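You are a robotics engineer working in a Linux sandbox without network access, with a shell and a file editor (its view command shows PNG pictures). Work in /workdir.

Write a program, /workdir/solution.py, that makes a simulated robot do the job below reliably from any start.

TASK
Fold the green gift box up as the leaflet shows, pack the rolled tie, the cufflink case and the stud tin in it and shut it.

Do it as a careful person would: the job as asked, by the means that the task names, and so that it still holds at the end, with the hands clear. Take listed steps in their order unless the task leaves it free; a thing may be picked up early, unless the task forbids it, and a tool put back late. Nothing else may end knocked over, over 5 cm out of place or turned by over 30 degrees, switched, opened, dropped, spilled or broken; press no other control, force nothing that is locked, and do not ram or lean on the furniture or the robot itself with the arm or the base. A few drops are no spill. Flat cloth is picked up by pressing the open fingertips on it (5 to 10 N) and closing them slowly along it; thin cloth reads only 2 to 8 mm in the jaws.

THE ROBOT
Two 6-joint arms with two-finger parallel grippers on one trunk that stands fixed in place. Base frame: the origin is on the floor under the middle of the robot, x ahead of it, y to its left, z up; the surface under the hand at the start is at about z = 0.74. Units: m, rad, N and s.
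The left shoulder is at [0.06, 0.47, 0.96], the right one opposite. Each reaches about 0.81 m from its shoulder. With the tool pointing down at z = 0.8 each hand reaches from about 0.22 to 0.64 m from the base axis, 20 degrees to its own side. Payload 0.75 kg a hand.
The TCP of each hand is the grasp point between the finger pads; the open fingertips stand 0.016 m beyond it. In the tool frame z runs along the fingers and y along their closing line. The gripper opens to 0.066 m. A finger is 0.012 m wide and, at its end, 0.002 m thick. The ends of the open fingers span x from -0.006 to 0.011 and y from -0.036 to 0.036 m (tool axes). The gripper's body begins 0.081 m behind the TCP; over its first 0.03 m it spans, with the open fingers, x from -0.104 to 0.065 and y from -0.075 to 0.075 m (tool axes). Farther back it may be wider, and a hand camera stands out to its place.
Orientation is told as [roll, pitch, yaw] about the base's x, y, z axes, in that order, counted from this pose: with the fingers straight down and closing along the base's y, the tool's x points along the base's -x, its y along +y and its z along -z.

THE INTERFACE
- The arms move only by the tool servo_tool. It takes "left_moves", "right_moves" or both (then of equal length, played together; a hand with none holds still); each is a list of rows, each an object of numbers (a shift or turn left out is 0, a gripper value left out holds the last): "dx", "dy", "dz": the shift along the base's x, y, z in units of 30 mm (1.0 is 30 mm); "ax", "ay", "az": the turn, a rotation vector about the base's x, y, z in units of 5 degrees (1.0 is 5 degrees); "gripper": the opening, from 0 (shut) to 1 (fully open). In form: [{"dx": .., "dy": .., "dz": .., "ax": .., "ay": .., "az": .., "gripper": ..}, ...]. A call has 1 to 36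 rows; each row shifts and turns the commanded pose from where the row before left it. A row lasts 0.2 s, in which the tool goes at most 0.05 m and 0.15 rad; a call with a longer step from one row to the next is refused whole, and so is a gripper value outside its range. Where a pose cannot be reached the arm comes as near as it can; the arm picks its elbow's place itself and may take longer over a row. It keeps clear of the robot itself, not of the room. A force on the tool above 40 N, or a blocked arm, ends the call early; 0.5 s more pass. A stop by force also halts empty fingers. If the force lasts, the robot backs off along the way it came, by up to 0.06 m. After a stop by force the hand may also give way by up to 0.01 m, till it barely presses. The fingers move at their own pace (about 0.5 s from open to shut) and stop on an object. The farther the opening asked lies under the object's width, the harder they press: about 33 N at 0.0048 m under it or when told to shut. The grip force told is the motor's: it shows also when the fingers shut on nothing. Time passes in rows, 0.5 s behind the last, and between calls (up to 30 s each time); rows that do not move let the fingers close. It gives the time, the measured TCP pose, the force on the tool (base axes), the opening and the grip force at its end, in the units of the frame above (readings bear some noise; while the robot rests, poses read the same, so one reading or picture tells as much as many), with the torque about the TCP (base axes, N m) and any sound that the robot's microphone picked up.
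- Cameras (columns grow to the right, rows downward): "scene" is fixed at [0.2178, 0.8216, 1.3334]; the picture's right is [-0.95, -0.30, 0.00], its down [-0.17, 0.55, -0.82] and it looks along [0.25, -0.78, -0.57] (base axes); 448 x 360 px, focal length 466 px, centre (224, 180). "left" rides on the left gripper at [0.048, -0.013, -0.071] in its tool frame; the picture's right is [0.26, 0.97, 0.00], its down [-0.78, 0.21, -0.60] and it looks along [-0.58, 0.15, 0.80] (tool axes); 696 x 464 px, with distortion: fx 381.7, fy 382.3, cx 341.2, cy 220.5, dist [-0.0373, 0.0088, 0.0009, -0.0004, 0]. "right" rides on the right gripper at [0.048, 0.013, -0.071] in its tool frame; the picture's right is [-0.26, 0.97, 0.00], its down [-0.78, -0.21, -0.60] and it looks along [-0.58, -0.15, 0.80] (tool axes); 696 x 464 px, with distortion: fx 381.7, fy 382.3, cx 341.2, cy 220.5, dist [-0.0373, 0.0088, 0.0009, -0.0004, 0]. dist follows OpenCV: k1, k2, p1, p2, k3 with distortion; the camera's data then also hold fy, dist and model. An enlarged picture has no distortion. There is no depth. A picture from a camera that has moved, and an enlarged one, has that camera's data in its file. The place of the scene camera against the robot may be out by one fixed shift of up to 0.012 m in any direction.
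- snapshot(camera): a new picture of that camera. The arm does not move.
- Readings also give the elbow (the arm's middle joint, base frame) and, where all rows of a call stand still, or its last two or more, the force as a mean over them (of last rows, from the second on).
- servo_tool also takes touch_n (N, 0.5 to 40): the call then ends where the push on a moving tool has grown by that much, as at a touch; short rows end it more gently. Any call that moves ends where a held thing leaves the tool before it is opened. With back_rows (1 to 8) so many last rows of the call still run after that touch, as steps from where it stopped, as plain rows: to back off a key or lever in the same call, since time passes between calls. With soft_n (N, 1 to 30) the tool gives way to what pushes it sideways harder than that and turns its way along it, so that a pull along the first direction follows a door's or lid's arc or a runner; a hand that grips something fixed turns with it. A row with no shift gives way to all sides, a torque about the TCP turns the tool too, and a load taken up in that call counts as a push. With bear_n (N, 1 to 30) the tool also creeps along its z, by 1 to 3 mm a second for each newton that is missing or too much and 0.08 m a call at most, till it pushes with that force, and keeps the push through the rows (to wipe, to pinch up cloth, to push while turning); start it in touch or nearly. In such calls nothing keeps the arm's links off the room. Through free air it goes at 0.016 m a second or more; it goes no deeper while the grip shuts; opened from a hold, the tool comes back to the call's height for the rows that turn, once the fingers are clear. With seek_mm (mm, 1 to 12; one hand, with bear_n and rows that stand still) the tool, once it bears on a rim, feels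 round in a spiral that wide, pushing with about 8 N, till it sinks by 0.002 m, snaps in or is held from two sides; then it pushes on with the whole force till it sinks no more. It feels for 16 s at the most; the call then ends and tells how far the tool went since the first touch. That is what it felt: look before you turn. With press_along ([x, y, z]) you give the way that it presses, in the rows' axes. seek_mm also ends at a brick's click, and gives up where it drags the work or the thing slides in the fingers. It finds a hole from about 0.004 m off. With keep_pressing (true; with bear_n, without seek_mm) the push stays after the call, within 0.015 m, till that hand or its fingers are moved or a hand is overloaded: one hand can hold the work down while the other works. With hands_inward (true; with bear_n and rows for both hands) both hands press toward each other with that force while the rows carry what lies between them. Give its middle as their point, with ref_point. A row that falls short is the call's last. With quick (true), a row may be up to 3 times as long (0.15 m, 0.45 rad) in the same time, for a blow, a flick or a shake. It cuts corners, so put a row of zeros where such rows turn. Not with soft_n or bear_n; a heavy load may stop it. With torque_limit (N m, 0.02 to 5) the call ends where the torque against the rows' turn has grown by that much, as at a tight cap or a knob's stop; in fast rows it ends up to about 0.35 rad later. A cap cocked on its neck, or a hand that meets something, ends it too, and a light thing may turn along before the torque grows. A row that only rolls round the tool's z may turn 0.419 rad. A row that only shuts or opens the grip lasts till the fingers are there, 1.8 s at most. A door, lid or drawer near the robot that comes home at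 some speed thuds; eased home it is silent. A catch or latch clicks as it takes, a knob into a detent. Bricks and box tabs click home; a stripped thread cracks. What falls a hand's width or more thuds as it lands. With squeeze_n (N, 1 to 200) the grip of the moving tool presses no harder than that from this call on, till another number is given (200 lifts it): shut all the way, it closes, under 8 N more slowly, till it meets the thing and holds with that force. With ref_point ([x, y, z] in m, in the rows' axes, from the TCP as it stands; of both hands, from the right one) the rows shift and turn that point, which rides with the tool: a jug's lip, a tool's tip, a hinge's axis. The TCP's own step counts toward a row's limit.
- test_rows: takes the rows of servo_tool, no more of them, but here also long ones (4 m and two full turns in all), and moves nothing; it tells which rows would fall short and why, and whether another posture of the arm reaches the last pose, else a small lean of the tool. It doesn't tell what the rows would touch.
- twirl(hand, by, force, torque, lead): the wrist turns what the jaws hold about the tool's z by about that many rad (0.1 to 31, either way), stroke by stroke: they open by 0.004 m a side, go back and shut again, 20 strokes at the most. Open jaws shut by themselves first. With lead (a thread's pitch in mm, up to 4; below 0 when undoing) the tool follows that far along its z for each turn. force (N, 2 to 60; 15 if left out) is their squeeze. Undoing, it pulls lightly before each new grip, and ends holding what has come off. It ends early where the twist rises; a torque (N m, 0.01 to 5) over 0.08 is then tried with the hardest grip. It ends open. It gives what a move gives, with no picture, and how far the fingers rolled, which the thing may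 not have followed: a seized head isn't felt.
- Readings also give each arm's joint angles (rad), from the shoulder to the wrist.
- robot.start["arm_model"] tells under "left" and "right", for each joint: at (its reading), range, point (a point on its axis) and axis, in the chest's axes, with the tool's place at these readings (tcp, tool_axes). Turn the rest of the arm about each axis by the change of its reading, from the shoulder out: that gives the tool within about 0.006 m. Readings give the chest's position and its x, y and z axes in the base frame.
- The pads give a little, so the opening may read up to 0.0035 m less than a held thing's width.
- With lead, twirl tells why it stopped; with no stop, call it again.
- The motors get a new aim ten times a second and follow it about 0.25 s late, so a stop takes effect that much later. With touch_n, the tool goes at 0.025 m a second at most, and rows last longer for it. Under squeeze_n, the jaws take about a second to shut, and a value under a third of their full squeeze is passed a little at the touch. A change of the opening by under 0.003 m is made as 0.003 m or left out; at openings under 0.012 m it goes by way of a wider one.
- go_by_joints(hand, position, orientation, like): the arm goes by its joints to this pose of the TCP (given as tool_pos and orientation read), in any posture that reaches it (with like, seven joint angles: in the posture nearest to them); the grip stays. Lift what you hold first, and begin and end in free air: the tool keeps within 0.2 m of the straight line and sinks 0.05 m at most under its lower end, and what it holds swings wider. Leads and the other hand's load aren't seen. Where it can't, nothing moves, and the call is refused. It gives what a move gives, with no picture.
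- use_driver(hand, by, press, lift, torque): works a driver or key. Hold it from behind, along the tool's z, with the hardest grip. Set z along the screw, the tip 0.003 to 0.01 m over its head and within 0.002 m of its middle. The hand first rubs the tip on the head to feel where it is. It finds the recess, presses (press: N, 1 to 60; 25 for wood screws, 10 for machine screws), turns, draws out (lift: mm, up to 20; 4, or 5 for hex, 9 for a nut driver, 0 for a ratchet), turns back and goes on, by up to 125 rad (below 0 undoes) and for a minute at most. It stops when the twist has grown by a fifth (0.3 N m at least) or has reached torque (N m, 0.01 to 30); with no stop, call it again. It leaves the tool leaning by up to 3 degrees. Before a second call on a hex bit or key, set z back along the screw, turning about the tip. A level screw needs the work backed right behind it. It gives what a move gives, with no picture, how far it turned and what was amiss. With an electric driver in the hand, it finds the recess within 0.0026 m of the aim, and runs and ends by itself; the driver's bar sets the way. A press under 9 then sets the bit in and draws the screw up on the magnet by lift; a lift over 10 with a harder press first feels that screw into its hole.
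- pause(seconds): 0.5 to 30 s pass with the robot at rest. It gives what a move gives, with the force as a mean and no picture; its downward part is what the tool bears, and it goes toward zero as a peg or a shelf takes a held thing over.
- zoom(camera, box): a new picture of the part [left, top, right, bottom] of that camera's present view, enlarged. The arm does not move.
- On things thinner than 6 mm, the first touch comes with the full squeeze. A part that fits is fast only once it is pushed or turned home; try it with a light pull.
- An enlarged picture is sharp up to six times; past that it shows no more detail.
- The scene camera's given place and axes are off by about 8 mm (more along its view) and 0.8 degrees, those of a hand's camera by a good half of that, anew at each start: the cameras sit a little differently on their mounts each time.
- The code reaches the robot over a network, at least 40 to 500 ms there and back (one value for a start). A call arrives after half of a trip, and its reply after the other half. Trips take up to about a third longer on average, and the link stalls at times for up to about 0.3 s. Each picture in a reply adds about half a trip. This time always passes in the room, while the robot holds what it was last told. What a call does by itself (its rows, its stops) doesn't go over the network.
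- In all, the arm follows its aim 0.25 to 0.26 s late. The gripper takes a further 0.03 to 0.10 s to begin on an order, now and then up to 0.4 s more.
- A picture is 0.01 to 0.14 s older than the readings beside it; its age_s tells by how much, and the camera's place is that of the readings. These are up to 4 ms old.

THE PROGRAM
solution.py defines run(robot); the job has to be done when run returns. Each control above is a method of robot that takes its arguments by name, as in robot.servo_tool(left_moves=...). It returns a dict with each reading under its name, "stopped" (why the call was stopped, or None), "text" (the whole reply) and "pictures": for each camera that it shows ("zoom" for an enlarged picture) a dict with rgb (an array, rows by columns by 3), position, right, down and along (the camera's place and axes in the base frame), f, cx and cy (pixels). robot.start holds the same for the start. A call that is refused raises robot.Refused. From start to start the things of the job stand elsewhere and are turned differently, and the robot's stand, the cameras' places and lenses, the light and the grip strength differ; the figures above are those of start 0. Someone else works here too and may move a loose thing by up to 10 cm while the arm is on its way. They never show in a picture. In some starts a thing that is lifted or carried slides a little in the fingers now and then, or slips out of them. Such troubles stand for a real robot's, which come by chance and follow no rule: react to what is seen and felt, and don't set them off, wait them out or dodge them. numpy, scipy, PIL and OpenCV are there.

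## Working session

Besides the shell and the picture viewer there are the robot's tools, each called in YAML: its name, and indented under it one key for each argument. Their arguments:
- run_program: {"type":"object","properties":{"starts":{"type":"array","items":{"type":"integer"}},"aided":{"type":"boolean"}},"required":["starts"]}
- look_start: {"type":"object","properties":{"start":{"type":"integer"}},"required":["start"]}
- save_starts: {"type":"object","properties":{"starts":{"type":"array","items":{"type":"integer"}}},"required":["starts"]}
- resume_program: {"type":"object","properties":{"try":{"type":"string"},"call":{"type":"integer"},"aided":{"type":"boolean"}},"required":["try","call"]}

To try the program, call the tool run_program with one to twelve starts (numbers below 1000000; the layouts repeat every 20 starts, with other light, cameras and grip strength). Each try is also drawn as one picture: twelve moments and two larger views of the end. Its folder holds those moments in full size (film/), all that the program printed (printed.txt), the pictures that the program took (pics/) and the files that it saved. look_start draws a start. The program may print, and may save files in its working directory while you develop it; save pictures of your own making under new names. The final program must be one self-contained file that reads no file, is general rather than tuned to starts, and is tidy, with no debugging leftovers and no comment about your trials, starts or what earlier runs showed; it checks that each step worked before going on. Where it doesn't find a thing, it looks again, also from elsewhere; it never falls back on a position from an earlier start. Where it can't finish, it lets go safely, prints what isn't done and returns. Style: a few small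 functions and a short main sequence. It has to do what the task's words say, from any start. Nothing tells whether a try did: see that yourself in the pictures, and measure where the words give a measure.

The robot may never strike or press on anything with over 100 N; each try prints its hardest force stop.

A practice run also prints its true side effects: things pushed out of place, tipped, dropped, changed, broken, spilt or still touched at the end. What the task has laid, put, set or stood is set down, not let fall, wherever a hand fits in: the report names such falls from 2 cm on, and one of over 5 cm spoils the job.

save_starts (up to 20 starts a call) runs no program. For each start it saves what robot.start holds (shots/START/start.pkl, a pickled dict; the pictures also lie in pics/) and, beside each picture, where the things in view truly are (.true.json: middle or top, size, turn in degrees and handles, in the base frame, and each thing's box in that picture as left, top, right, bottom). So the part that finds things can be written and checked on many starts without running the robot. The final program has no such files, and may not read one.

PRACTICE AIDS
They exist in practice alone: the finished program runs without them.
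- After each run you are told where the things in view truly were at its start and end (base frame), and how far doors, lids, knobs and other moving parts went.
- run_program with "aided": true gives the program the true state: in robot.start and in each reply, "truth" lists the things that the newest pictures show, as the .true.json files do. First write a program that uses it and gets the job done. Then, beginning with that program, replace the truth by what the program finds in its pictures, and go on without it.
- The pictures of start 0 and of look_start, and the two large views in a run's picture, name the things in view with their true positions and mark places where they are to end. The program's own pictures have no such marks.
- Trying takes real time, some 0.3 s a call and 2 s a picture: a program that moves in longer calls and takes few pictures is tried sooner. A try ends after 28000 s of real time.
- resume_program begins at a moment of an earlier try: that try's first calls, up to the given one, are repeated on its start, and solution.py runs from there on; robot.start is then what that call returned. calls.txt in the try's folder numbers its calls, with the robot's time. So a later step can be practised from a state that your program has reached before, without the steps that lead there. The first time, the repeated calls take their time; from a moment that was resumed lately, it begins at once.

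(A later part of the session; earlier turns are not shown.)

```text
truly, at the start (base frame, m): green gift box middle [0.441, 0.256, 0.741], turned -19.0 degrees; rolled tie middle [0.414, -0.13, 0.757], turned 100.0 degrees; green gift box inside top [0.442, 0.258, 0.743], turned -19.0 degrees; cufflink case middle [0.419, -0.04, 0.753], turned 25.0 degrees; stud tin middle [0.318, 0.026, 0.751], turned 120.0 degrees; green gift box left front ear middle [0.297, 0.193, 0.741], turned to -0.0 degrees (shut 90.0, open 0.0); green gift box left side middle [0.332, 0.294, 0.741], turned to 0.0 degrees (shut 90.0, open 0.0); green gift box front wall middle [0.406, 0.156, 0.741], turned to -0.0 degrees (shut 90.0, open 0.0); green gift box wall top middle [0.397, 0.131, 0.741], turned to -0.0 degrees (shut 90.0, open 0.0); green gift box inner wall middle [0.388, 0.105, 0.741], turned to 0.0 degrees (shut 90.0, open 0.0); green gift box left back ear middle [0.367, 0.394, 0.741], turned to 0.0 degrees (shut 90.0, open 0.0); green gift box back wall middle [0.476, 0.356, 0.741], turned to -0.0 degrees (shut 90.0, open 0.0); green gift box right front ear middle [0.515, 0.117, 0.741], turned to -0.0 degrees (shut 90.0, open 0.0); green gift box right side middle [0.55, 0.218, 0.741], turned to 0.0 degrees (shut 90.0, open 0.0); green gift box right back ear middle [0.585, 0.317, 0.741], turned to 0.0 degrees (shut 90.0, open 0.0); green gift box left lid wing middle [0.411, 0.489, 0.741], turned to 0.0 degrees (shut 90.0, open 0.0)
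truly, at the end (base frame, m): green gift box middle [0.342, -0.031, 0.741], turned -1.0 degrees; green gift box inside top [0.342, -0.029, 0.743], turned -1.0 degrees; green gift box wall top middle [0.341, -0.109, 0.79], turned to 79.8 degrees (shut 90.0, open 0.0); green gift box inner wall middle [0.341, -0.106, 0.767], turned to 99.3 degrees (shut 90.0, open 0.0); green gift box front wall middle [0.341, -0.113, 0.766], turned to 89.5 degrees (shut 90.0, open 0.0); green gift box lid flap middle [0.341, -0.101, 0.767], turned to 86.2 degrees (shut 90.0, open 0.0); green gift box lid middle [0.342, -0.024, 0.788], turned to 93.5 degrees (shut 90.0, open 0.0); green gift box left lid wing middle [0.256, -0.025, 0.77], turned to 92.0 degrees (shut 90.0, open 0.0); green gift box left side middle [0.251, -0.029, 0.766], turned to 91.1 degrees (shut 90.0, open 0.0); green gift box right lid wing middle [0.429, -0.028, 0.77], turned to 90.6 degrees (shut 90.0, open 0.0); green gift box right side middle [0.433, -0.033, 0.766], turned to 91.3 degrees (shut 90.0, open 0.0); green gift box back wall middle [0.344, 0.052, 0.766], turned to 87.5 degrees (shut 90.0, open 0.0)
truly, parts that move: green gift box left front ear turns from 90 (shut) to 0 (open) degrees: -0 at the start, -71.6 to 153.9 on the way, 89.6 at the end; green gift box left side turns from 90 (shut) to 0 (open) degrees: 0 at the start, 0 to 157.9 on the way, 91.1 at the end; green gift box front wall turns from 90 (shut) to 0 (open) degrees: -0 at the start, -1.1 to 90.5 on the way, 89.5 at the end; green gift box wall top turns from 90 (shut) to 0 (open) degrees: -0 at the start, -0.2 to 97.4 on the way, 79.8 at the end; green gift box inner wall turns from 90 (shut) to 0 (open) degrees: 0 at the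 start, 0 to 109.4 on the way, 99.3 at the end; green gift box left back ear turns from 90 (shut) to 0 (open) degrees: 0 at the start, -71.5 to 172 on the way, 96.2 at the end; green gift box back wall turns from 90 (shut) to 0 (open) degrees: -0 at the start, -2.7 to 90.7 on the way, 87.5 at the end; green gift box right front ear turns from 90 (shut) to 0 (open) degrees: -0 at the start, -29.5 to 149.1 on the way, 89.6 at the end

start 43: the program ran to its end; ended at 1984 s after 858 calls; force stops 0; side effects: none; picture: runs/076_start43/film.png
truly, at the start (base frame, m): green gift box middle [0.305, 0.193, 0.741], turned 1.0 degrees; rolled tie middle [0.569, -0.054, 0.757], turned -89.0 degrees; green gift box inside top [0.305, 0.195, 0.743], turned 1.0 degrees; cufflink case middle [0.326, -0.167, 0.753], turned 67.0 degrees; stud tin middle [0.325, -0.07, 0.751], turned 80.0 degrees; green gift box inner wall middle [0.307, 0.033, 0.741], turned to 0.0 degrees (shut 90.0, open 0.0); green gift box wall top middle [0.307, 0.06, 0.741], turned to -0.0 degrees (shut 90.0, open 0.0); green gift box front wall middle [0.306, 0.087, 0.741], turned to -0.0 degrees (shut 90.0, open 0.0); green gift box right front ear middle [0.422, 0.087, 0.741], turned to -0.0 degrees (shut 90.0, open 0.0); green gift box back wall middle [0.304, 0.299, 0.741], turned to -0.0 degrees (shut 90.0, open 0.0); green gift box right side middle [0.421, 0.195, 0.741], turned to 0.0 degrees (shut 90.0, open 0.0); green gift box right back ear middle [0.419, 0.3, 0.741], turned to 0.0 degrees (shut 90.0, open 0.0); green gift box left front ear middle [0.191, 0.084, 0.741], turned to -0.0 degrees (shut 90.0, open 0.0); box leaflet middle [0.602, 0.266, 0.873],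 turned -87.0 degrees; green gift box left side middle [0.189, 0.192, 0.741], turned to 0.0 degrees (shut 90.0, open 0.0); green gift box left back ear middle [0.188, 0.297, 0.741], turned to 0.0 degrees (shut 90.0, open 0.0)
truly, at the end (base frame, m): green gift box middle [0.35, -0.025, 0.741], turned 1.0 degrees; green gift box inside top [0.35, -0.023, 0.743], turned 1.0 degrees; green gift box wall top middle [0.351, -0.103, 0.79], turned to 79.6 degrees (shut 90.0, open 0.0); green gift box inner wall middle [0.351, -0.099, 0.767], turned to 99.4 degrees (shut 90.0, open 0.0); green gift box front wall middle [0.351, -0.106, 0.766], turned to 89.5 degrees (shut 90.0, open 0.0); green gift box lid middle [0.35, -0.017, 0.787], turned to 94.3 degrees (shut 90.0, open 0.0); green gift box lid flap middle [0.351, -0.095, 0.765], turned to 85.4 degrees (shut 90.0, open 0.0); green gift box left lid wing middle [0.264, -0.021, 0.768], turned to 91.8 degrees (shut 90.0, open 0.0); green gift box left side middle [0.259, -0.026, 0.766], turned to 90.5 degrees (shut 90.0, open 0.0); box leaflet middle [0.602, 0.266, 0.873], turned -87.0 degrees; green gift box left back ear middle [0.285, 0.053, 0.765], turned to 89.4 degrees (shut 90.0, open 0.0); green gift box right lid wing middle [0.437, -0.019, 0.768], turned to 90.8 degrees (shut 90.0, open 0.0); green gift box right side middle [0.441, -0.024, 0.766], turned to 90.6 degrees (shut 90.0, open 0.0); green gift box back wall middle [0.349, 0.058, 0.766], turned to 87.5 degrees (shut 90.0, open 0.0)
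truly, parts that move: green gift box inner wall turns from 90 (shut) to 0 (open) degrees: 0 at the start, 0 to 109.4 on the way, 99.4 at the end; green gift box wall top turns from 90 (shut) to 0 (open) degrees: -0 at the start, -0.2 to 93.1 on the way, 79.6 at the end; green gift box front wall turns from 90 (shut) to 0 (open) degrees: -0 at the start, -1.2 to 90.5 on the way, 89.5 at the end; green gift box right front ear turns from 90 (shut) to 0 (open) degrees: -0 at the start, -34.1 to 152 on the way, 89.6 at the end; green gift box back wall turns from 90 (shut) to 0 (open) degrees: -0 at the start, -2.6 to 90.7 on the way, 87.5 at the end; green gift box right side turns from 90 (shut) to 0 (open) degrees: 0 at the start, 0 to 148.8 on the way, 90.6 at the end; green gift box right back ear turns from 90 (shut) to 0 (open) degrees: 0 at the start, -34.1 to 172 on the way, 89.5 at the end; green gift box left front ear turns from 90 (shut) to 0 (open) degrees: -0 at the start, -74.3 to 153.5 on the way, 89.6 at the end

start 46: the program ran to its end; ended at 1890 s after 894 calls; force stops 0; side effects: none; picture: runs/076_start46/film.png
truly, at the start (base frame, m): green gift box middle [0.473, 0.122, 0.741], turned -1.0 degrees; rolled tie middle [0.324, -0.146, 0.757], turned -1.0 degrees; green gift box inside top [0.473, 0.123, 0.743], turned -1.0 degrees; cufflink case middle [0.642, -0.108, 0.753], turned 80.0 degrees; stud tin middle [0.308, -0.042, 0.751], turned 98.0 degrees; green gift box left side middle [0.357, 0.123, 0.741], turned to 0.0 degrees (shut 90.0, open 0.0); green gift box left back ear middle [0.359, 0.228, 0.741], turned to 0.0 degrees (shut 90.0, open 0.0); green gift box left front ear middle [0.356, 0.016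, 0.741], turned to -0.0 degrees (shut 90.0, open 0.0); green gift box back wall middle [0.474, 0.227, 0.741], turned to -0.0 degrees (shut 90.0, open 0.0); green gift box inner wall middle [0.471, -0.038, 0.741], turned to 0.0 degrees (shut 90.0, open 0.0); green gift box left lid wing middle [0.37, 0.332, 0.741], turned to 0.0 degrees (shut 90.0, open 0.0); green gift box wall top middle [0.471, -0.012, 0.741], turned to -0.0 degrees (shut 90.0, open 0.0); green gift box front wall middle [0.471, 0.016, 0.741], turned to -0.0 degrees (shut 90.0, open 0.0); green gift box lid middle [0.476, 0.328, 0.741], turned to 0.0 degrees (shut 90.0, open 0.0); green gift box right side middle [0.588, 0.12, 0.741], turned to 0.0 degrees (shut 90.0, open 0.0); green gift box right back ear middle [0.59, 0.225, 0.741], turned to 0.0 degrees (shut 90.0, open 0.0)
truly, at the end (base frame, m): green gift box middle [0.342, -0.035, 0.741], turned -2.0 degrees; green gift box inside top [0.342, -0.033, 0.743], turned -2.0 degrees; green gift box wall top middle [0.339, -0.113, 0.79], turned to 79.7 degrees (shut 90.0, open 0.0); green gift box inner wall middle [0.339, -0.109, 0.767], turned to 99.3 degrees (shut 90.0, open 0.0); green gift box front wall middle [0.339, -0.116, 0.766], turned to 89.5 degrees (shut 90.0, open 0.0); green gift box lid flap middle [0.339, -0.105, 0.766], turned to 85.6 degrees (shut 90.0, open 0.0); green gift box lid middle [0.342, -0.027, 0.787], turned to 94.1 degrees (shut 90.0, open 0.0); green gift box left lid wing middle [0.255, -0.027, 0.769], turned to 91.1 degrees (shut 90.0, open 0.0); green gift box left side middle [0.25, -0.031, 0.766], turned to 90.0 degrees (shut 90.0, open 0.0); green gift box right lid wing middle [0.429, -0.033, 0.769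], turned to 90.4 degrees (shut 90.0, open 0.0); green gift box left back ear middle [0.28, 0.046, 0.765], turned to 89.4 degrees (shut 90.0, open 0.0); green gift box right side middle [0.433, -0.038, 0.766], turned to 90.4 degrees (shut 90.0, open 0.0); green gift box back wall middle [0.344, 0.048, 0.766], turned to 87.5 degrees (shut 90.0, open 0.0)
truly, parts that move: green gift box left side turns from 90 (shut) to 0 (open) degrees: 0 at the start, 0 to 160.6 on the way, 90 at the end; green gift box left back ear turns from 90 (shut) to 0 (open) degrees: 0 at the start, -75.6 to 172 on the way, 89.4 at the end; green gift box left front ear turns from 90 (shut) to 0 (open) degrees: -0 at the start, -75.6 to 154.5 on the way, 89.6 at the end; green gift box back wall turns from 90 (shut) to 0 (open) degrees: -0 at the start, -2.2 to 90.7 on the way, 87.5 at the end; green gift box inner wall turns from 90 (shut) to 0 (open) degrees: 0 at the start, -1.4 to 108.7 on the way, 99.3 at the end; green gift box left lid wing turns from 90 (shut) to 0 (open) degrees: 0 at the start, 0 to 172 on the way, 91.1 at the end; green gift box wall top turns from 90 (shut) to 0 (open) degrees: -0 at the start, -0.1 to 95.4 on the way, 79.7 at the end; green gift box front wall turns from 90 (shut) to 0 (open) degrees: -0 at the start, -1.7 to 89.9 on the way, 89.5 at the end
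```

```bash
cd /workdir; python3 dev/brief.py 076 | cut -c1-1800
```

```text
## start24 par:tie par:case par:tin d d d nick(s+=5)@158 d sweep(s+=81)@206 d d lever(s-=12)@256 sweep(s-=87)@290 turn(be-=80)@311 turn(fe-=81)@332 turn d(be+=83)@366 turn(fe+=81)@386 lift(F=40 T=11 I=1)@416 break(F=24 T=38 I=2 s-=81 s+=77)@437 lock clickclick(F=90 T=80 I=99)@494 SEEN{fe+~76/90} s lever(w+=11)@527 sweep(w+=97)@561 s lever(w-=10)@594 sweep(w-=94)@628 lever(fl=10)@649 sweep(fl=54)@677 press(be-=98)@700 press s(be+=98)@735 hoist(B=15 L=0)@758 stand(B=30 L=1)@784 s put:tie(B=29 L=1)@816 put:case(B=29 L=1)@839 put:tin share0.76(B=29 L=1)@862 close(B=88 L=95 fl=85)@904 
  END t=2313 calls 904 wall 2139 cpu 80 
## start27 <9 left left hand out of reach, approached as far as the arm can: row 3 (row 3: joint 5 at its end (1 is at the shoulder); short by 0.002 m and 0.052 rad)> par:case par:tin par:tie d d d d nick(s+=2)@171 sweep(s+=80)@205 d lever(s-=14)@241 sweep(s-=84)@275 SEEN{be-~-51/-37} turn(be-=78)@296 turn(fe-=82)@317 turn d(be+=75)@351 turn(fe+=81)@371 lift(F=42 T=9 I=1)@401 break <412 right 5 the held thing left the tool>(F=22 T=43 I=1 s-=80 s+=76)@422 lock <461 right right hand out of reach, approached as far as the arm can: row 1 (row 1: the arm can't take that pose from this posture; short by 0.0 m and 0.07 rad)>(F=90 T=80 I=99)@491 SEEN{fe-~99/90 fe+~108/90} lock clickclick(F=90 T=80 I=99)@525 s lever(w+=9)@558 sweep(w+=95)@592 s lever(w-=12)@625 sweep(w-=91)@659 s lever(fl=11)@692 s sweep(fl=52)@732 press(be-=95)@755 press s(be+=96)@790 hoist(B=13 L=-1)@813 stand(B=29 L=0)@839 put:tie(B=29 L=0)@858 put:case(B=29 L=0)@881 put:tin(B=29 L=0)@904 close(B=87 L=93 fl=86)@946 
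  END t=2002 calls 946 wall 1982 cpu 90 
## start32 par:case par:tie par:tin d d d d d d nick(s+=3)@199 d sweep(s+=79)@247 d d lever(s-=13)@297 sweep(s-=86)@331 turn(be-=79)@352 turn(fe-=81)@373 turn d(be+=82)@408 turn(fe+=77)@428 lift(F=42 T=11 I=1)@458 break <470 right 7 the held thing left the tool>(F=23 T=37 I=6 s-=80 s+=75)@479 lock clickclick(F=90 T=80 I=99)@536 s lever(w+=8)@569 sweep(w+=96)@603 s lever(w-=12)@636 sweep(w-=93)@670 lever(fl=10)@691 sweep(fl=53)@719 press(be-=96)@742 press s(be+=97)@777 hoist(B=15 L=-1)@800 SEEN{B~0/15 L~18/-1} hoist(B=18 L=-1)@824 stand(B=31 L=0)@850 put:tie(B=31 L=0)@869 put:case(B=31 L=0)@892 put:tin(B=31 L=0)@915 close(B=88 L=94 fl=86)@957 
  END t=2184 calls 957 wall 2098 cpu 85 
## start36 par:case par:tin d d d nick(s+=5)@140 d sweep(s+=82)@188 d d lever(s-=13)@238 sweep(s-=85)@272 turn(be-=77)@293 turn(fe-=78)@314 turn d(be+=78)@348 turn(fe+=81)@368 lift(F=1 T=0 I=0)@398 lift(F=0 T=6 I=-2)@428 lift(F=41 T=10 I=1)@458 break(F=22 T=39 I=1 s-=80 s+=77)@479 lock(F=90 T=75 I=104)@550 lock clickclick(F=90 T=80 I=98)@591 s lever(w+=8)@624 sweep(w+=96)@658 s lever(w-=12)@691 sweep(w-=93)@725 lever(fl=11)@746 sweep(fl=55)@774 press(be-=97)@797 press s(be+=96)@832 hoist(B=15 L=-1)@855 stand(B=30 L=0)@881 put:tie(B=30 L=0)@901 put:case(B=30 L=0)@924 put:tin(B=30 L=0)@947 close(B=88 L=95 fl=85)@989 
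  END t=2356 calls 989 wall 2239 cpu 95 
## start37 par:tie par:case par:tin d d nick(s+=0)@143 sweep(s+=0)@177 nick(s+=0)@196 d sweep(s+=0)@244 d nick(s+=6)@277 sweep(s+=80)@311 d lever(s-=12)@347 sweep <370 right 3  at 40 N >(s-=83)@386 SEEN{fe-~-28/-19} turn d d(be-=81)@435 turn d(fe-=80)@470 turn d(be+=81)@504 turn(fe+=80)@524 lift(F=42 T=8 I=1)@554 break(F=21 T=38 I=3 s-=79 s+=76)@575 lock clickclick(F=89 T=88 I=91)@632 SEEN{fe-~-21/90 fe+~75/90} s POSE[3, -2, 1]@644 lever POSE[4, -2, 0]@665(w+=9)@665 sweep POSE[3, -2, 0]@699(w+=95)@699 s POSE[3, -1, 1]@711 lever(w-=10)@732 sweep POSE[4, -1, 0]@766(w-=92)@766 lever POSE[3, -1, 0]@787(fl=10)@787 sweep POSE[3, -1, 0]@815(fl=54)@815 press POSE[4, -1, 0]@838(be-=95)@838 press s(be+=96)@873 hoist(B=14 L=0)@896 stand(B=29 L=1)@922 put:tie(B=28 L=0)@942 put:case(B=28 L=0)@965 put:tin(B=28 L=0)@988 close(B=88 L=94 fl=85)@1030 
  END t=2276 calls 1030 wall 2158 cpu 90 
## start38 par:tin d nick(s+=4)@95 d sweep(s+=81)@143 d lever(s-=12)@179 sweep(s-=83)@213 turn(be-=79)@234 turn(fe-=78)@255 turn d(be+=76)@290 turn(fe+=81)@310 lift(F=41 T=8 I=1)@340 break <352 right 6 the held thing left the tool>(F=24 T=38 I=3 s-=77 s+=76)@361 lock clickclick(F=89 T=90 I=89)@418 s lever(w+=8)@451 sweep(w+=94)@485 s lever(w-=12)@518 sweep(w-=91)@552 lever(fl=12)@573 sweep(fl=54)@601 press(be-=96)@624 press s(be+=95)@659 hoist(B=15 L=-1)@682 stand(B=29 L=0)@708 put:tie(B=29 L=0)@728 put:case(B=29 L=0)@752 put:tin(B=29 L=0)@775 close(B=88 L=94 fl=85)@817 
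  END t=1741 calls 817 wall 1736 cpu 81 
## start39 par:tie !!tie57@45 
  set the rolled tie aside: the jaws missed the rolled tie
  par:tie par:tin d d nick(s+=0)@152 sweep(s+=0)@186 d nick(s+=0)@219 sweep(s+=0)@253 d d nick(s+=0)@300 d sweep(s+=0)@348 nick(s+=0)@367 d d sweep(s+=0)@429 d nick(s+=0)@462 d sweep(s+=3)@510 d d nick(s+=10)@557 d sweep(s+=79)@605 d d lever(s-=13)@655 sweep <678 right 3  at 40 N >(s-=85)@694 SEEN{be-~5/-27} turn(be-=81)@715 turn d(fe-=82)@750 turn d(be+=77)@784 turn(fe+=82)@804 lift(F=12 T=13 I=1)@834 SEEN{T~-1/13} lift(F=12 T=14 I=2)@864 SEEN{F~20/12 T~-1/14} lift(F=40 T=15 I=3)@894 break(F=23 T=38 I=3 s-=78 s+=75)@915 lock <954 right 1  at 53 N >(F=90 T=79 I=100)@970 lock clickclick(F=89 T=84 I=95)@1004 s lever(w+=8)@1037 sweep(w+=94)@1071 s lever(w-=9)@1104 sweep(w-=91)@1138 lever(fl=11)@1159 sweep(fl=50)@1187 press(be-=95)@1210 press s(be+=95)@1245 hoist(B=13 L=1)@1268 stand(B=28 L=2)@1294 put:tie(B=28 L=2)@1314 put:case(B=28 L=2)@1337 put:tin(B=28 L=2)@1360 close(B=87 L=94 fl=86)@1402 
  END t=2872 calls 1402 wall 2681 cpu 127 
## start40 <9 left left hand out of reach, approached as far as the arm can: row 4 (row 4: joint 5 at its end (1 is at the shoulder); short by 0.002 m and 0.052 rad)> par:case par:tie par:tin d d d d d nick(s+=5)@186 d sweep(s+=80)@234 d d lever(s-=12)@284 sweep(s-=85)@318 turn(be-=81)@339 turn(fe-=78)@360 turn d(be+=76)@394 turn(fe+=82)@414 lift(F=0 T=8 I=-1)@444 SEEN{T~-0/8} lift(F=40 T=10 I=1)@474 break(F=21 T=39 I=3 s-=79 s+=77)@495 lock clickclick(F=89 T=90 I=89)@552 s lever(w+=9)@585 sweep(w+=96)@619 s lever(w-=11)@652 sweep(w-=93)@686 lever(fl=12)@707 sweep(fl=54)@735 press(be-=97)@758 press s(be+=96)@793 hoist(B=17 L=0)@816 stand(B=30 L=0)@842 put:tie(B=30 L=0)@861 put:case(B=30 L=0)@885 put:tin(B=30 L=0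)@908 close(B=88 L=94 fl=85)@950 
  END t=2198 calls 950 wall 2115 cpu 83 
## start41 <9 left left hand out of reach, approached as far as the arm can: row 5 (row 5: joint 5 at its end (1 is at the shoulder); short by 0.002 m and 0.07 rad)> par:tie par:tin par:case d nick(s+=4)@129 sweep(s+=80)@163 d lever(s-=13)@199 d sweep <236 right 3  at 40 N >(s-=85)@252 turn d(be-=77)@287 turn(fe-=81)@308 turn d(be+=77)@342 turn(fe+=80)@362 lift(F=40 T=9 I=1)@392 break(F=22 T=39 I=3 s-=80 s+=75)@413 lock clickclick(F=90 T=81 I=98)@470 SEEN{fe+~77/90} s lever(w+=10)@503 sweep(w+=95)@537 s lever(w-=13)@570 sweep(w-=91)@604 lever(fl=10)@625 sweep(fl=53)@653 press(be-=96)@676 press s(be+=95)@711 hoist(B=15 L=-1)@734 stand(B=29 L=0)@760 put:tie(B=29 L=0)@780 put:case share0.76(B=29 L=0)@803 put:tin(B=29 L=0)@826 close(B=88 L=95 fl=85)@868 
  END t=1848 calls 868 wall 1822 cpu 81 
## start42 par:case par:tin par:tie d d d d nick(s+=4)@172 d sweep(s+=78)@220 d d lever(s-=12)@270 sweep <293 right 3  at 40 N >(s-=87)@309 turn d(be-=81)@344 turn(fe-=79)@365 turn d(be+=82)@400 turn(fe+=77)@420 lift(F=43 T=1 I=1)@450 break <461 right 5 the held thing left the tool>(F=24 T=40 I=1 s-=80 s+=74)@471 lock(F=90 T=78 I=101)@542 lock clickclick(F=90 T=80 I=100)@576 SEEN{fe+~73/90} s lever(w+=10)@609 sweep POSE[-3, 0, 0]@643(w+=95)@643 s POSE[-3, 0, 0]@655 lever POSE[-3, 0, 1]@676(w-=10)@676 sweep POSE[-3, 0, 1]@710(w-=92)@710 lever POSE[-4, 0, 0]@731(fl=11)@731 s POSE[-3, 0, 0]@743 sweep POSE[-3, -1, 1]@771(fl=52)@771 press(be-=96)@794 press s(be+=96)@829 hoist(B=14 L=-1)@852 stand(B=29 L=0)@878 put:tie(B=29 L=0)@897 put:case(B=29 L=0)@920 put:tin(B=29 L=0)@943 close(B=88 L=94 fl=86)@985 
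  END t=2122 calls 985 wall 2050 cpu 91 
## start43 <9 left left hand out of reach, approached as far as the arm can: row 5 (row 5: joint 5 at its end (1 is at the shoulder); short by 0.002 m and 0.052 rad)> par:tie !!tie64@45 
  set the rolled tie aside: the fingers met something above the rolled tie
  par:tie par:tin par:case d nick(s+=3)@154 sweep(s+=81)@188 d lever(s-=12)@224 sweep(s-=84)@258 turn(be-=78)@279 turn(fe-=81)@300 turn d(be+=77)@334 turn(fe+=78)@354 lift(F=39 T=14 I=1)@384 break <395 right 7 the held thing left the tool>(F=22 T=41 I=1 s-=80 s+=76)@405 lock <444 right right hand out of reach, approached as far as the arm can: row 1 (row 1: the arm can't take that pose from this posture; short by 0.0 m and 0.052 rad)> clickclick(F=90 T=80 I=98)@460 SEEN{fe-~-30/90 fe+~75/90} s lever(w+=10)@493 sweep(w+=96)@527 s lever(w-=12)@560 sweep(w-=93)@594 lever(fl=11)@615 sweep POSE[-3, -1, 0]@643(fl=55)@643 press(be-=96)@666 press s(be+=96)@701 hoist(B=15 L=-1)@724 stand(B=30 L=0)@750 put:tie(B=30 L=0)@770 put:case(B=30 L=0)@793 put:tin(B=30 L=0)@816 close(B=88 L=94 fl=85)@858 
  END t=1984 calls 858 wall 1932 cpu 79 
## start46 par:case par:tin par:tie d nick(s+=5)@129 sweep(s+=79)@163 d lever(s-=13)@199 sweep(s-=84)@233 turn(be-=81)@254 turn <271 right right hand out of reach, approached as far as the arm can: row 11 (row 11: the arm is stretched; short by 0.006 m and 0.035 rad)> 
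  turn the front ear- in: the arm fell short
 (fe-=81)@285 turn d(be+=80)@320 turn(fe+=80)@340 lift(F=0 T=4 I=-1)@370 lift(F=41 T=8 I=1)@400 break(F=22 T=40 I=2 s-=79 s+=75)@421 lock clickclick(F=90 T=80 I=98)@485 SEEN{fe-~99/90 fe+~77/90} s lever(w+=9)@518 sweep(w+=95)@552 s lever(w-=12)@585 sweep(w-=92)@619 lever(fl=10)@640 s sweep(fl=53)@680 press(be-=95)@703 press s(be+=96)@738 hoist(B=15 L=-1)@761 stand(B=29 L=0)@787 put:tie(B=29 L=0)@806 put:case(B=29 L=0)@829 put:tin(B=29 L=0)@852 close(B=88 L=94 fl=86)@894 
  END t=1890 calls 894 wall 1837 cpu 82 
```

```bash
cd /workdir
for s in 39 37 38; do echo "== $s"; grep -m1 offsets runs/076_start$s/out.txt; grep -m1 calibrated runs/076_start$s/out.txt; sed -n '/^nick/,/look/p' runs/076_start$s/fine.txt | cut -c1-130 | head -14; done
```

```text
== 39
    offsets [ 1.4  0.7 -0.3 -4.   0.8  1.1  0.2 -0.4 -0.2 -1.9  0.3] [ 0.2  0.5  0.1 -1.6  1.6 -2.  -0.1 -0.4  0.2  1.9 -0. ] eye [1.8 1.9 7.3] [0.6 1.1 1. ]
    calibrated [39] err [-4.1 -0.4 -0.3] | [458.  -5.  13.]  | 
nick side+ t=235
   134 l [122.7  71.7 169.1] [ 83.9 124.7 174.5] w 65.9 F [-11.1   8.1  -1.4] | [334.  54.   0.] 
   135 l [137.8  59.1 107.1] [ 72.4  59.5 115.4] w 65.9 F [-9.3  8.9  1.5] | [334.  54.   0.] 
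   136 l [138.4  59.5   7.3] [72.8 59.7 13.8] w 65.9 F [ 2.2 -1.1  2.9] | [334.  54.   0.] 
   137 l [137.5  60.3  -1.5] [73.  59.7  4.4] w 64.8 F [-6.4  5.3 19.2] | [334.  54.   0.] 
   138 l [134.1  59.6  -1.1] [68.4 58.6  4.8] w 65.9 F [14.8 -5.3  5.4] | [331.  54.   0.] 
   139 l [133.6  59.6   1.5] [78.5 59.2  1.8] w 55.1 F [11.9 -4.9 12. ] | [319.  54.   0.] s+=3
   140 l [133.7  59.4   0.7] [78.6 59.2  1.6] w 55.1 F [-8.5  8.6 22.2] | [319.  54.   0.] s+=2
   141 l [92.  59.1  5.5] [84.6 59.2  2.8] w 7.9 F [ 0.7 -3.4  9.9] | [324.  53.   0.] 
   142 l [88.5 59.4  2. ] [87.8 59.4  2. ] w 0.7 F [-11.5   6.5  11.7] | [338.  49.   1.] 
   143 l [139.5  59.2   7.2] [74.2 61.1  2.5] w 65.5 F [ 4.9 -4.6 -3.6] | [328.  50.   2.] 
   144 l [134.8  55.2  33.3] [69.5 57.9 28.9] w 65.5 F [-1.  -0.2 -5.7] | [328.  50.   2.] 
   145 l [135.2  52.8 115.9] [ 69.9  55.5 111.6] w 65.5 F [-1.2 -0.1 -5.8] | [328.  50.   2.] 
   146 l [ 65.5 141.5 259.3] [112.4 187.2 257.9] w 65.5 F [10.  -8.6  1.2] | [328.  50.   2.] 
== 37
    offsets [-2.2  0.2 -0.   3.   2.5  0.3 -0.3 -0.1  0.5  2.7  0.3] [ 0.2  0.4 -0.3  2.9 -3.5  1.3  0.2 -0.1 -0.5 -2.7 -0.8] eye [ 1.  -1.2 -0.7] [ 1.8 -4.5 -6.1]
    calibrated [39] err [1.5 8.9 0.8] | [424.  57. -27.]  | 
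nick side+ t=241
   125 l [124.6  83.8 170.2] [ 84.1 135.7 175.6] w 66.0 F [-10.4   9.4  -1.2] | [331.  44.  -3.] 
   126 l [143.3  69.9 106.5] [ 77.8  69.  114.5] w 66.0 F [-10.9  10.4   0.1] | [331.  44.  -3.] 
   127 l [142.1  68.6   7.2] [76.4 67.3 13.9] w 66.0 F [ 0.8 -0.9  3.7] | [331.  44.  -3.] 
   128 l [140.8  69.1  -1. ] [76.8 67.9  5. ] w 64.3 F [-10.9   8.7  19.3] | [331.  44.  -3.] 
   129 l [138.6  68.9  -0.5] [72.9 66.7  5.6] w 66.0 F [16.5 -6.9  6.1] | [325.  44.  -3.] 
   130 l [138.8  68.7   1.7] [76.9 67.3  2.3] w 62.0 F [15.  -7.7 12. ] | [319.  44.  -3.] s+=3
   131 l [138.5  68.6   1.8] [76.6 67.3  2.3] w 61.9 F [11.6 -4.8 12.7] | [319.  44.  -3.] s+=3
   132 l [87.5 67.7  5.6] [80.6 67.7  3.2] w 7.3 F [ 1.  -5.   7.1] | [323.  43.  -3.] 
   133 l [83.  69.4  2.5] [83.  69.4  2.5] w 0.0 F [-11.3   6.6  10.2] | [337.  39.  -3.] 
   134 l [131.5  69.1   8.9] [65.7 68.9  4.3] w 66.0 F [-2.6  3.3 -3.2] | [330.  40.  -2.] 
   135 l [128.2  66.8  32. ] [62.4 67.1 27.6] w 66.0 F [ 1.5  0.3 -5.6] | [330.  40.  -2.] 
   136 l [129.3  64.7 115.8] [ 63.4  65.6 111.4] w 66.0 F [ 0.3  0.2 -5.9] | [330.  40.  -2.] 
   137 l [ 55.  149.8 260.9] [ 99.4 198.6 259.4] w 66.0 F [ 6.8 -6.4 -0.2] | [330.  40.  -2.] 
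== 38
    offsets [-0.2  0.1 -0.2  0.3 -0.3  1.2 -0.1  0.1  0.2 -1.   0.2] [ 1.  -0.  -0.3 -3.  -0.3 -1.4 -0.2  0.2 -0.2  1.  -1.1] eye [ 2.  -2.8  4.9] [-2.7 -3.8  7.4]
    calibrated [39] err [ 1.5  0.  -0.3] | [387.   6. -13.]  | 
nick side+ t=138
   77 l [128.   70.3 169.5] [ 88.5 123.  175.3] w 66.1 F [-8.8  6.6 -0.6] | [329.  60.   0.] 
   78 l [143.   60.4 105.9] [ 77.6  59.7 115. ] w 66.1 F [-12.5  11.4   0.5] | [329.  60.   0.] 
   79 l [143.7  61.7   9.6] [77.9 61.5 15.3] w 66.1 F [ 3.1 -2.3  3.9] | [329.  60.   0.] 
   80 l [142.4  60.2  -0.5] [78.5 58.9  5.6] w 64.2 F [-20.2  18.2  20.2] | [329.  60.   0.] 
   81 l [141.4  59.6  -0.4] [75.6 58.1  5.9] w 66.1 F [17.3 -7.5  4.8] | [322.  59.   0.] 
   82 l [140.7  59.    2. ] [87.5 58.1  2.5] w 53.2 F [13.6 -7.9 11.7] | [312.  59.   0.] s+=3
   83 l [140.9  58.8   1.2] [87.7 58.   2.4] w 53.2 F [-10.2  11.7  24.4] | [312.  59.   0.] s+=2
   84 l [112.9  57.5  11.1] [91.4 57.5  3.3] w 22.8 F [ 1.8 -2.5  7. ] | [313.  59.   0.] s+=5
   85 l [94.2 58.2  2.6] [94.2 58.2  2.6] w 0.0 F [-13.    7.5  12.2] | [331.  55.   1.] s+=5
   86 l [148.9  56.3   8.6] [83.3 57.5  4.2] w 65.7 F [-3.6  3.6 -4.2] | [319.  57.   2.] s+=4
   87 l [140.7  53.1  31.6] [75.1 55.4 27.6] w 65.7 F [ 9.7 -8.3 -5.2] | [319.  57.   2.] s+=4
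   88 l [141.9  51.7 116.6] [ 76.4  53.7 112.7] w 65.7 F [-1.6  1.7 -5.7] | [319.  57.   2.] s+=4
   89 l [ 77.5 136.  256.7] [122.1 184.2 255.6] w 65.7 F [10.  -8.8  1.2] | [319.  57.   2.] s+=4
```

```bash
cd /workdir; f(){ sed -n '/^lock_front/,/look/p' runs/$1/fine.txt | sed 's/s-=.* F=/F=/; s/ B=.*//; s/ w-=.*//' | cut -c1-135; }; echo 39; f 076_start39 | sed -n '22,44p'; echo old33;  f 073_start33 | sed -n '36,48p'; echo 24; f 076_start24 | sed -n '36,50p'
```

```text
39
   936 r [ -5.1 -90.    6.7] [ -4.8 -58.3   6.9] w 31.7 F [ 9.2 21.4 13.5] | [341.   8.   1.] F=89 T=96 I=64
   937 r [ -5.4 -89.7   6.6] [ -5.2 -59.1   6.8] w 30.6 F [ 7.7 19.2 12.5] | [341.   8.   1.] F=89 T=94 I=66
   938 r [ -5.5 -83.7  10. ] [ -5.4 -60.7  10.2] w 23.0 F [ 0.9  2.7 -0.6] | [341.   8.   1.] F=89 T=94 I=67
   939 r [ -5.6 -83.5   9.7] [ -5.5 -61.5  10. ] w 22.0 F [5.5 9.3 0.4] | [341.   8.   1.] F=89 T=91 I=70
   940 r [ -4.5 -83.8  10. ] [ -4.5 -61.8  10.3] w 22.0 F [4.8 8.7 0.4] | [340.   8.   1.] F=89 T=90 I=71
   941 r [ -4.  -82.8  10.5] [ -4.2 -67.   10.6] w 15.8 F [ 9.4 15.6 -0.3] | [339.   7.   0.] F=89 T=75 I=94
   942 r [ -4.4 -82.9  10.4] [ -4.5 -74.3  10.4] w 8.6 F [4.4 8.7 0.5] | [339.   7.   0.] F=90 T=71 I=109
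   943 r [ -4.5 -82.8  10.3] [ -4.6 -74.5  10.3] w 8.3 F [ 6.4 10.1 -0.4] | [339.   7.   0.] F=90 T=71 I=109
   944 r [ -4.5 -82.8  10.3] [ -4.6 -74.5  10.3] w 8.3 F [6.9 9.1 0.3] | [339.   7.   0.] F=90 T=71 I=109
   945 r [ -4.5 -82.8  10.3] [ -4.6 -74.2  10.3] w 8.6 F [ 6.5 11.1  1.3] | [339.   7.   0.] F=90 T=71 I=109
   946 r [ -4.5 -82.8  10.3] [ -4.6 -74.2  10.3] w 8.6 F [ 6.3  8.9 -0.8] | [339.   7.   0.] F=90 T=71 I=109
   947 r [ -4.7 -82.9  10.4] [ -4.7 -74.3  10.4] w 8.6 F [ 0.1 -0.4 -0.2] | [339.   7.   0.] F=90 T=71 I=109
   948 r [ -4.9 -82.9  10.5] [ -4.9 -74.3  10.5] w 8.6 F [ 1.1 -0.1 -0.7] | [339.   7.   0.] F=90 T=71 I=109
   949 r [ -4.9 -83.1  10.5] [ -5.  -74.1  10.5] w 9.0 F [2.6 4.5 0.3] | [339.   7.   0.] F=90 T=71 I=109
   950 r [ -4.9 -83.1  10.5] [ -5.1 -74.1  10.5] w 9.0 F [2.2 4.  0. ] | [339.   7.   0.] F=90 T=71 I=109
   951 r [ -4.1 -83.2  10.5] [ -4.2 -74.2  10.5] w 9.0 F [ 0.8  2.4 -0.1] | [338.   7.   0.] F=90 T=72 I=109
   952 r [ -4.2 -83.2  10.5] [ -4.3 -74.2  10.5] w 9.0 F [-0.3  2.   0.3] | [338.   7.   0.] F=90 T=72 I=108
   953 r [ -7.3 -82.7   1.4] [ -7.3 -73.3   1.4] w 9.4 F [ 5.4  8.2 24.2] | [338.   7.   0.] F=90 T=78 I=102
   954 r [ -6.7 -97.9   2.7] [ -7.  -73.8   2. ] w 24.1 F [-2.8 -2.5 -0.3] | [338.   7.   0.] F=90 T=79 I=102
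  .. call 954 right stopped in row 1 (right hand): the force on the tool passed its limit at 53 N (the reading
lock the inner wall: stopped in row 1 (right hand): the force on the tool passed its limit at 53 N (the readings are from after the sto
   955 l [-1.9 62.2  7.9] [-1.2 62.2  7.9] w 0.7 F [-3.   0.8  1.9] | [338.   7.   0.] F=90 T=79 I=101
   956 l [  0.3  62.7 112.4] [  1.   62.7 112.4] w 0.7 F [-1.3  0.6 -6.4] | [338.   6.   0.] F=90 T=79 I=100
old33
   442 r [  5.  -83.2  15.7] [  4.9 -74.2  15.7] w 9.0 F [-5.  -7.6 -1.7] | [340.  17.  -1.] F=90 T=72 I=108
   443 r [  5.1 -83.2  15.7] [  5.1 -73.6  15.7] w 9.6 F [-2.2 -3.1 -2.5] | [340.  17.  -1.] F=90 T=74 I=106
   444 r [  5.2 -83.3  15.6] [  5.2 -73.7  15.7] w 9.6 F [-2.3 -2.3 -2. ] | [340.  17.  -1.] F=90 T=74 I=106
   445 r [  1.7 -84.1   2.4] [  1.6 -74.8   2.4] w 9.3 F [ 4.9  8.8 17.7] | [340.  17.  -1.] F=90 T=79 I=102
   446 r [   0.7 -102.6    2.9] [  0.9 -73.5   2.3] w 29.1 F [-2.6 -7.1 24.6] | [340.  18.   0.] F=90 T=78 I=100
   447 r [   0.7 -102.3    5.4] [  0.6 -72.    4.8] w 30.3 F [-3.5 -3.  -2.3] | [340.  18.   0.] F=90 T=78 I=100
   448 r [  -0.9 -101.3  106.9] [ -0.2 -71.  106. ] w 30.3 F [ 0.  -1.2 -6.5] | [340.  18.   0.] F=90 T=78 I=100
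   449 r [  5.  -81.2 117. ] [  5.  -81.2 117. ] w 0.0 F [-0.5  0.4 -4.6] | [340.  18.   0.] F=90 T=78 I=100
   450 r [  2.2 -81.8  62.5] [  2.2 -81.8  62.5] w 0.0 F [3.7 2.7 3.5] | [340.  18.   0.] F=90 T=78 I=100
   451 r [  4.  -77.4  51.4] [  4.  -77.4  51.4] w 0.0 F [ -8.4 -14.6   5.5] | [340.  18.   0.] F=90 T=81 I=98
  .. call 451 right  heard: click, click
   452 r [  4.  -77.9  51. ] [  4.  -77.9  51. ] w 0.0 F [ 7.6 11.2 19.7] | [340.  18.   0.] F=89 T=84 I=95
   453 r [  4.1 -77.8  50.5] [  4.1 -77.8  50.5] w 0.0 F [11.1 15.7 26.7] | [340.  18.   0.] F=89 T=89 I=90
24
   472 r [ -0.1 -80.6  14.1] [ -0.  -72.2  14.1] w 8.4 F [-3.  -5.1 -2.3] | [338.   3.   4.] F=90 T=71 I=109
   473 r [ -0.1 -81.5  14.2] [  0.  -73.1  14.2] w 8.4 F [-2.4 -5.  -2.4] | [338.   4.   4.] F=90 T=71 I=109
   474 r [  0.1 -81.4  14.2] [  0.2 -73.   14.2] w 8.4 F [-2.5 -4.8 -2.4] | [338.   4.   4.] F=90 T=71 I=109
   475 r [  0.4 -82.2   9.8] [  0.5 -73.2   9.8] w 9.0 F [ 5.8  5.2 24.2] | [338.   4.   4.] F=90 T=80 I=100
  .. call 475 right  heard: click, click
   476 r [ -2.5 -98.    2.7] [ -2.3 -69.2   2.3] w 28.8 F [ 1.  -4.4 25.3] | [338.   4.   4.] F=90 T=80 I=99
   477 l [ 1.6 62.5  8.2] [ 1.6 62.5  8.2] w 0.0 F [ 1.6 -1.7 -4.6] | [338.   4.   4.] F=90 T=80 I=99
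   478 l [ -1.5  63.8 114.4] [ -1.5  63.8 114.4] w 0.0 F [-0.7  0.4 -6.4] | [338.   4.   4.] F=90 T=80 I=99
   479 l [-10.2 397.5 271.3] [-10.2 397.5 271.3] w 0.0 F [ 7.6 -3.7  1.5] | [338.   4.   4.] F=90 T=80 I=99
   480 r [ -2.5 -98.8   3. ] [ -2.5 -69.    2.5] w 29.8 F [ 4.7  5.4 -1.8] | [338.   4.   4.] F=90 T=80 I=99
   481 r [ -3.1 -96.  109.1] [ -2.8 -66.5 108.4] w 29.5 F [-0.7 -0.9 -6.5] | [337.   3.   4.] F=90 T=80 I=99
   482 r [ -1.1 -73.2 124.9] [ -1.1 -73.2 124.9] w 0.0 F [-5.1 -5.2 -4.3] | [337.   3.   4.] F=90 T=80 I=99
   483 r [ -2.7 -91.1  53.8] [ -2.7 -91.1  53.8] w 0.0 F [2.3 3.3 4.1] | [337.   3.   4.] F=90 T=80 I=99
   484 r [  3.1 -85.6  44.8] [  3.1 -85.6  44.8] w 0.0 F [-2.8 -2.3  4.9] | [337.   5.   4.] F=90 T=80 I=99
   485 r [  2.6 -87.4  38.8] [  2.6 -87.4  38.8] w 0.0 F [ 1.8  0.7 21.7] | [338.   6.   4.] F=90 T=80 I=99
```

```bash
cd /workdir; for s in 39 41; do sed -n '/^sweep side-/,/look/p' runs/076_start$s/fine.txt | sed 's/ s+=.*//' | cut -c1-120 | sed -n '18,27p'; echo; done; cat dev/clear.py
```

```text
   672 r [-110.1  -59.8   35.9] [-44.3 -61.7  39. ] w 65.9 F [-12.9 -13.9   1.5] | [395.  51.   7.] s-=73
   673 r [-98.6 -60.3  38.1] [-32.8 -62.2  41.2] w 65.9 F [-15.  -12.8   1.7] | [395.  52.   7.] s-=88
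   674 r [-88.3 -60.2  37. ] [-22.5 -62.2  40.2] w 65.9 F [-13.9 -12.6   3.3] | [395.  52.   7.] s-=103
   675 r [-78.5 -60.4  33.7] [-12.7 -62.5  37. ] w 65.9 F [-12.8 -12.7   5. ] | [395.  52.   7.] s-=119
   676 r [-71.2 -61.5  26.7] [ -5.4 -64.   29.6] w 65.9 F [-14.  -11.7   6.9] | [395.  52.   7.] s-=135
   677 r [-66.4 -61.7  21.8] [ -0.6 -62.6  24.9] w 65.9 F [-19.1 -15.4  19.4] | [395.  52.   7.] s-=144
   678 r [-63.5 -61.4  17.2] [  2.3 -62.2  20. ] w 65.9 F [0.8 0.  4.4] | [395.  52.   7.] s-=154
  .. call 678 right stopped in row 3 (right hand): the force on the tool passed its limit at 40 N (the reading
bend the side- panel: stopped in row 3 (right hand): the force on the tool passed its limit at 40 N (the readings are fr
   679 r [-63.6 -61.5  17.5] [  2.2 -62.2  20.3] w 65.9 F [1.7 3.2 3.8] | [395.  52.   7.] s-=153

   230 r [-112.4  -57.7   35.9] [-46.6 -58.9  39.3] w 65.9 F [-12.9 -13.8   0.6] | [400.  49.   4.] s-=71
   231 r [-99.6 -58.9  38.4] [-33.8 -60.   41.8] w 65.9 F [-13.6 -14.4   2.4] | [400.  50.   4.] s-=88
   232 r [-90.  -58.8  38. ] [-24.1 -60.   40.9] w 65.9 F [-13.5 -14.6   3.6] | [400.  50.   4.] s-=103
   233 r [-80.9 -58.9  35.1] [-15.1 -60.2  38.2] w 65.9 F [-12.6 -13.3   3.7] | [400.  50.   4.] s-=117
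   234 r [-72.7 -60.5  26.5] [ -6.8 -61.7  29.4] w 65.9 F [-15.3 -16.5   7.6] | [400.  50.   4.] s-=136
   235 r [-68.2 -60.4  21.8] [ -2.4 -60.4  24.6] w 65.9 F [-21.7 -20.6  20.6] | [400.  50.   4.] s-=145
   236 r [-65.7 -59.8  17.7] [  0.2 -59.5  20.4] w 65.9 F [ 8.9 10.4  4.3] | [400.  50.   4.] s-=154
  .. call 236 right stopped in row 3 (right hand): the force on the tool passed its limit at 40 N (the reading
bend the side- panel: stopped in row 3 (right hand): the force on the tool passed its limit at 40 N (the readings are fr
   237 r [-65.8 -59.9  18. ] [  0.1 -59.6  20.7] w 65.9 F [ 7.8 10.8  4.6] | [400.  50.   4.] s-=154

"""dev: clearances of the hands (point clouds)"""
import numpy as np
from scipy.spatial import cKDTree
from card import PANELS, NAMES, panel_frames, SLABS
def box(x0,x1,y0,y1,s0,s1,d=7):
    g=[np.linspace(a,b,int(abs(b-a)/d)+2) for a,b in ((x0,x1),(y0,y1),(16-s0,16-s1))]
    P=np.stack(np.meshgrid(*g),-1).reshape(-1,3); return P[((P==P.min(0))|(P==P.max(0))).any(1)]
BODY={'rail':box(-20,20,-75,75,90,112),'cam':box(20,65,-22,22,90,110),'d405':box(-104,-50,-21,21,113,147),'body':box(-35,35,-35,35,112,230,10)}
def cloud(w,s0=0):
    F=[]
    for s in np.arange(s0,88,6.):
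        k=min(s,68)/68
        for x in np.linspace(-5.5-21.5*k,5.5+24.5*k,5):
            for y in (w/2+5*(s>62),w/2+1.5+23*min(s,55)/55): F+=[(x,y,16-s),(x,-y,16-s)]
    parts={'finger':np.array(F),**BODY}
    return np.vstack(list(parts.values())),np.concatenate([[k]*len(v) for k,v in parts.items()])
def card_gap(P,angles,skip=()):
    fr=panel_frames([angles.get(n,0) for n in NAMES]); best=(1e9,'',0)
    for n,(N,off) in zip(NAMES,SLABS):
        if n in skip: continue
        R,t=fr[n]; d=(((P-t)@R)@N.T-off).max(1); i=d.argmin()
        if d[i]<best[0]: best=(d[i],n,i)
    return best
def report(poses,o,B,angles,skip=()):
    """poses: side -> (R,p,w)"""
    out={}; W={}
    for side,(R,p,w) in poses.items():
        P,L=cloud(w,42); P=P@R.T+p; W[side]=P,L
        d,n,i=card_gap((P-o)@B,angles,skip); out[side[0]+'-card']=(d,f'{L[i]}/{n}')
        d=np.maximum(P[:,0]-180,P[:,2]-833); i=d.argmin(); out[side[0]+'-plate']=(d[i],L[i])
        foot=np.where(P[:,1]>-95,np.minimum(488+0.21*(P[:,1]+85),np.where(P[:,1]>50,512-0.05*(P[:,1]-60),1e3)),1e3)
        d=foot+0.6*(P[:,2]-740)-P[:,0]; i=d.argmin(); out[side[0]+'-leaf']=(d[i],L[i])
    d,j=cKDTree(W['left'][0]).query(W['right'][0]); i=d.argmin(); out['hands']=(d[i],f"{W['left'][1][j[i]]}/{W['right'][1][i]}")
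    return out
```

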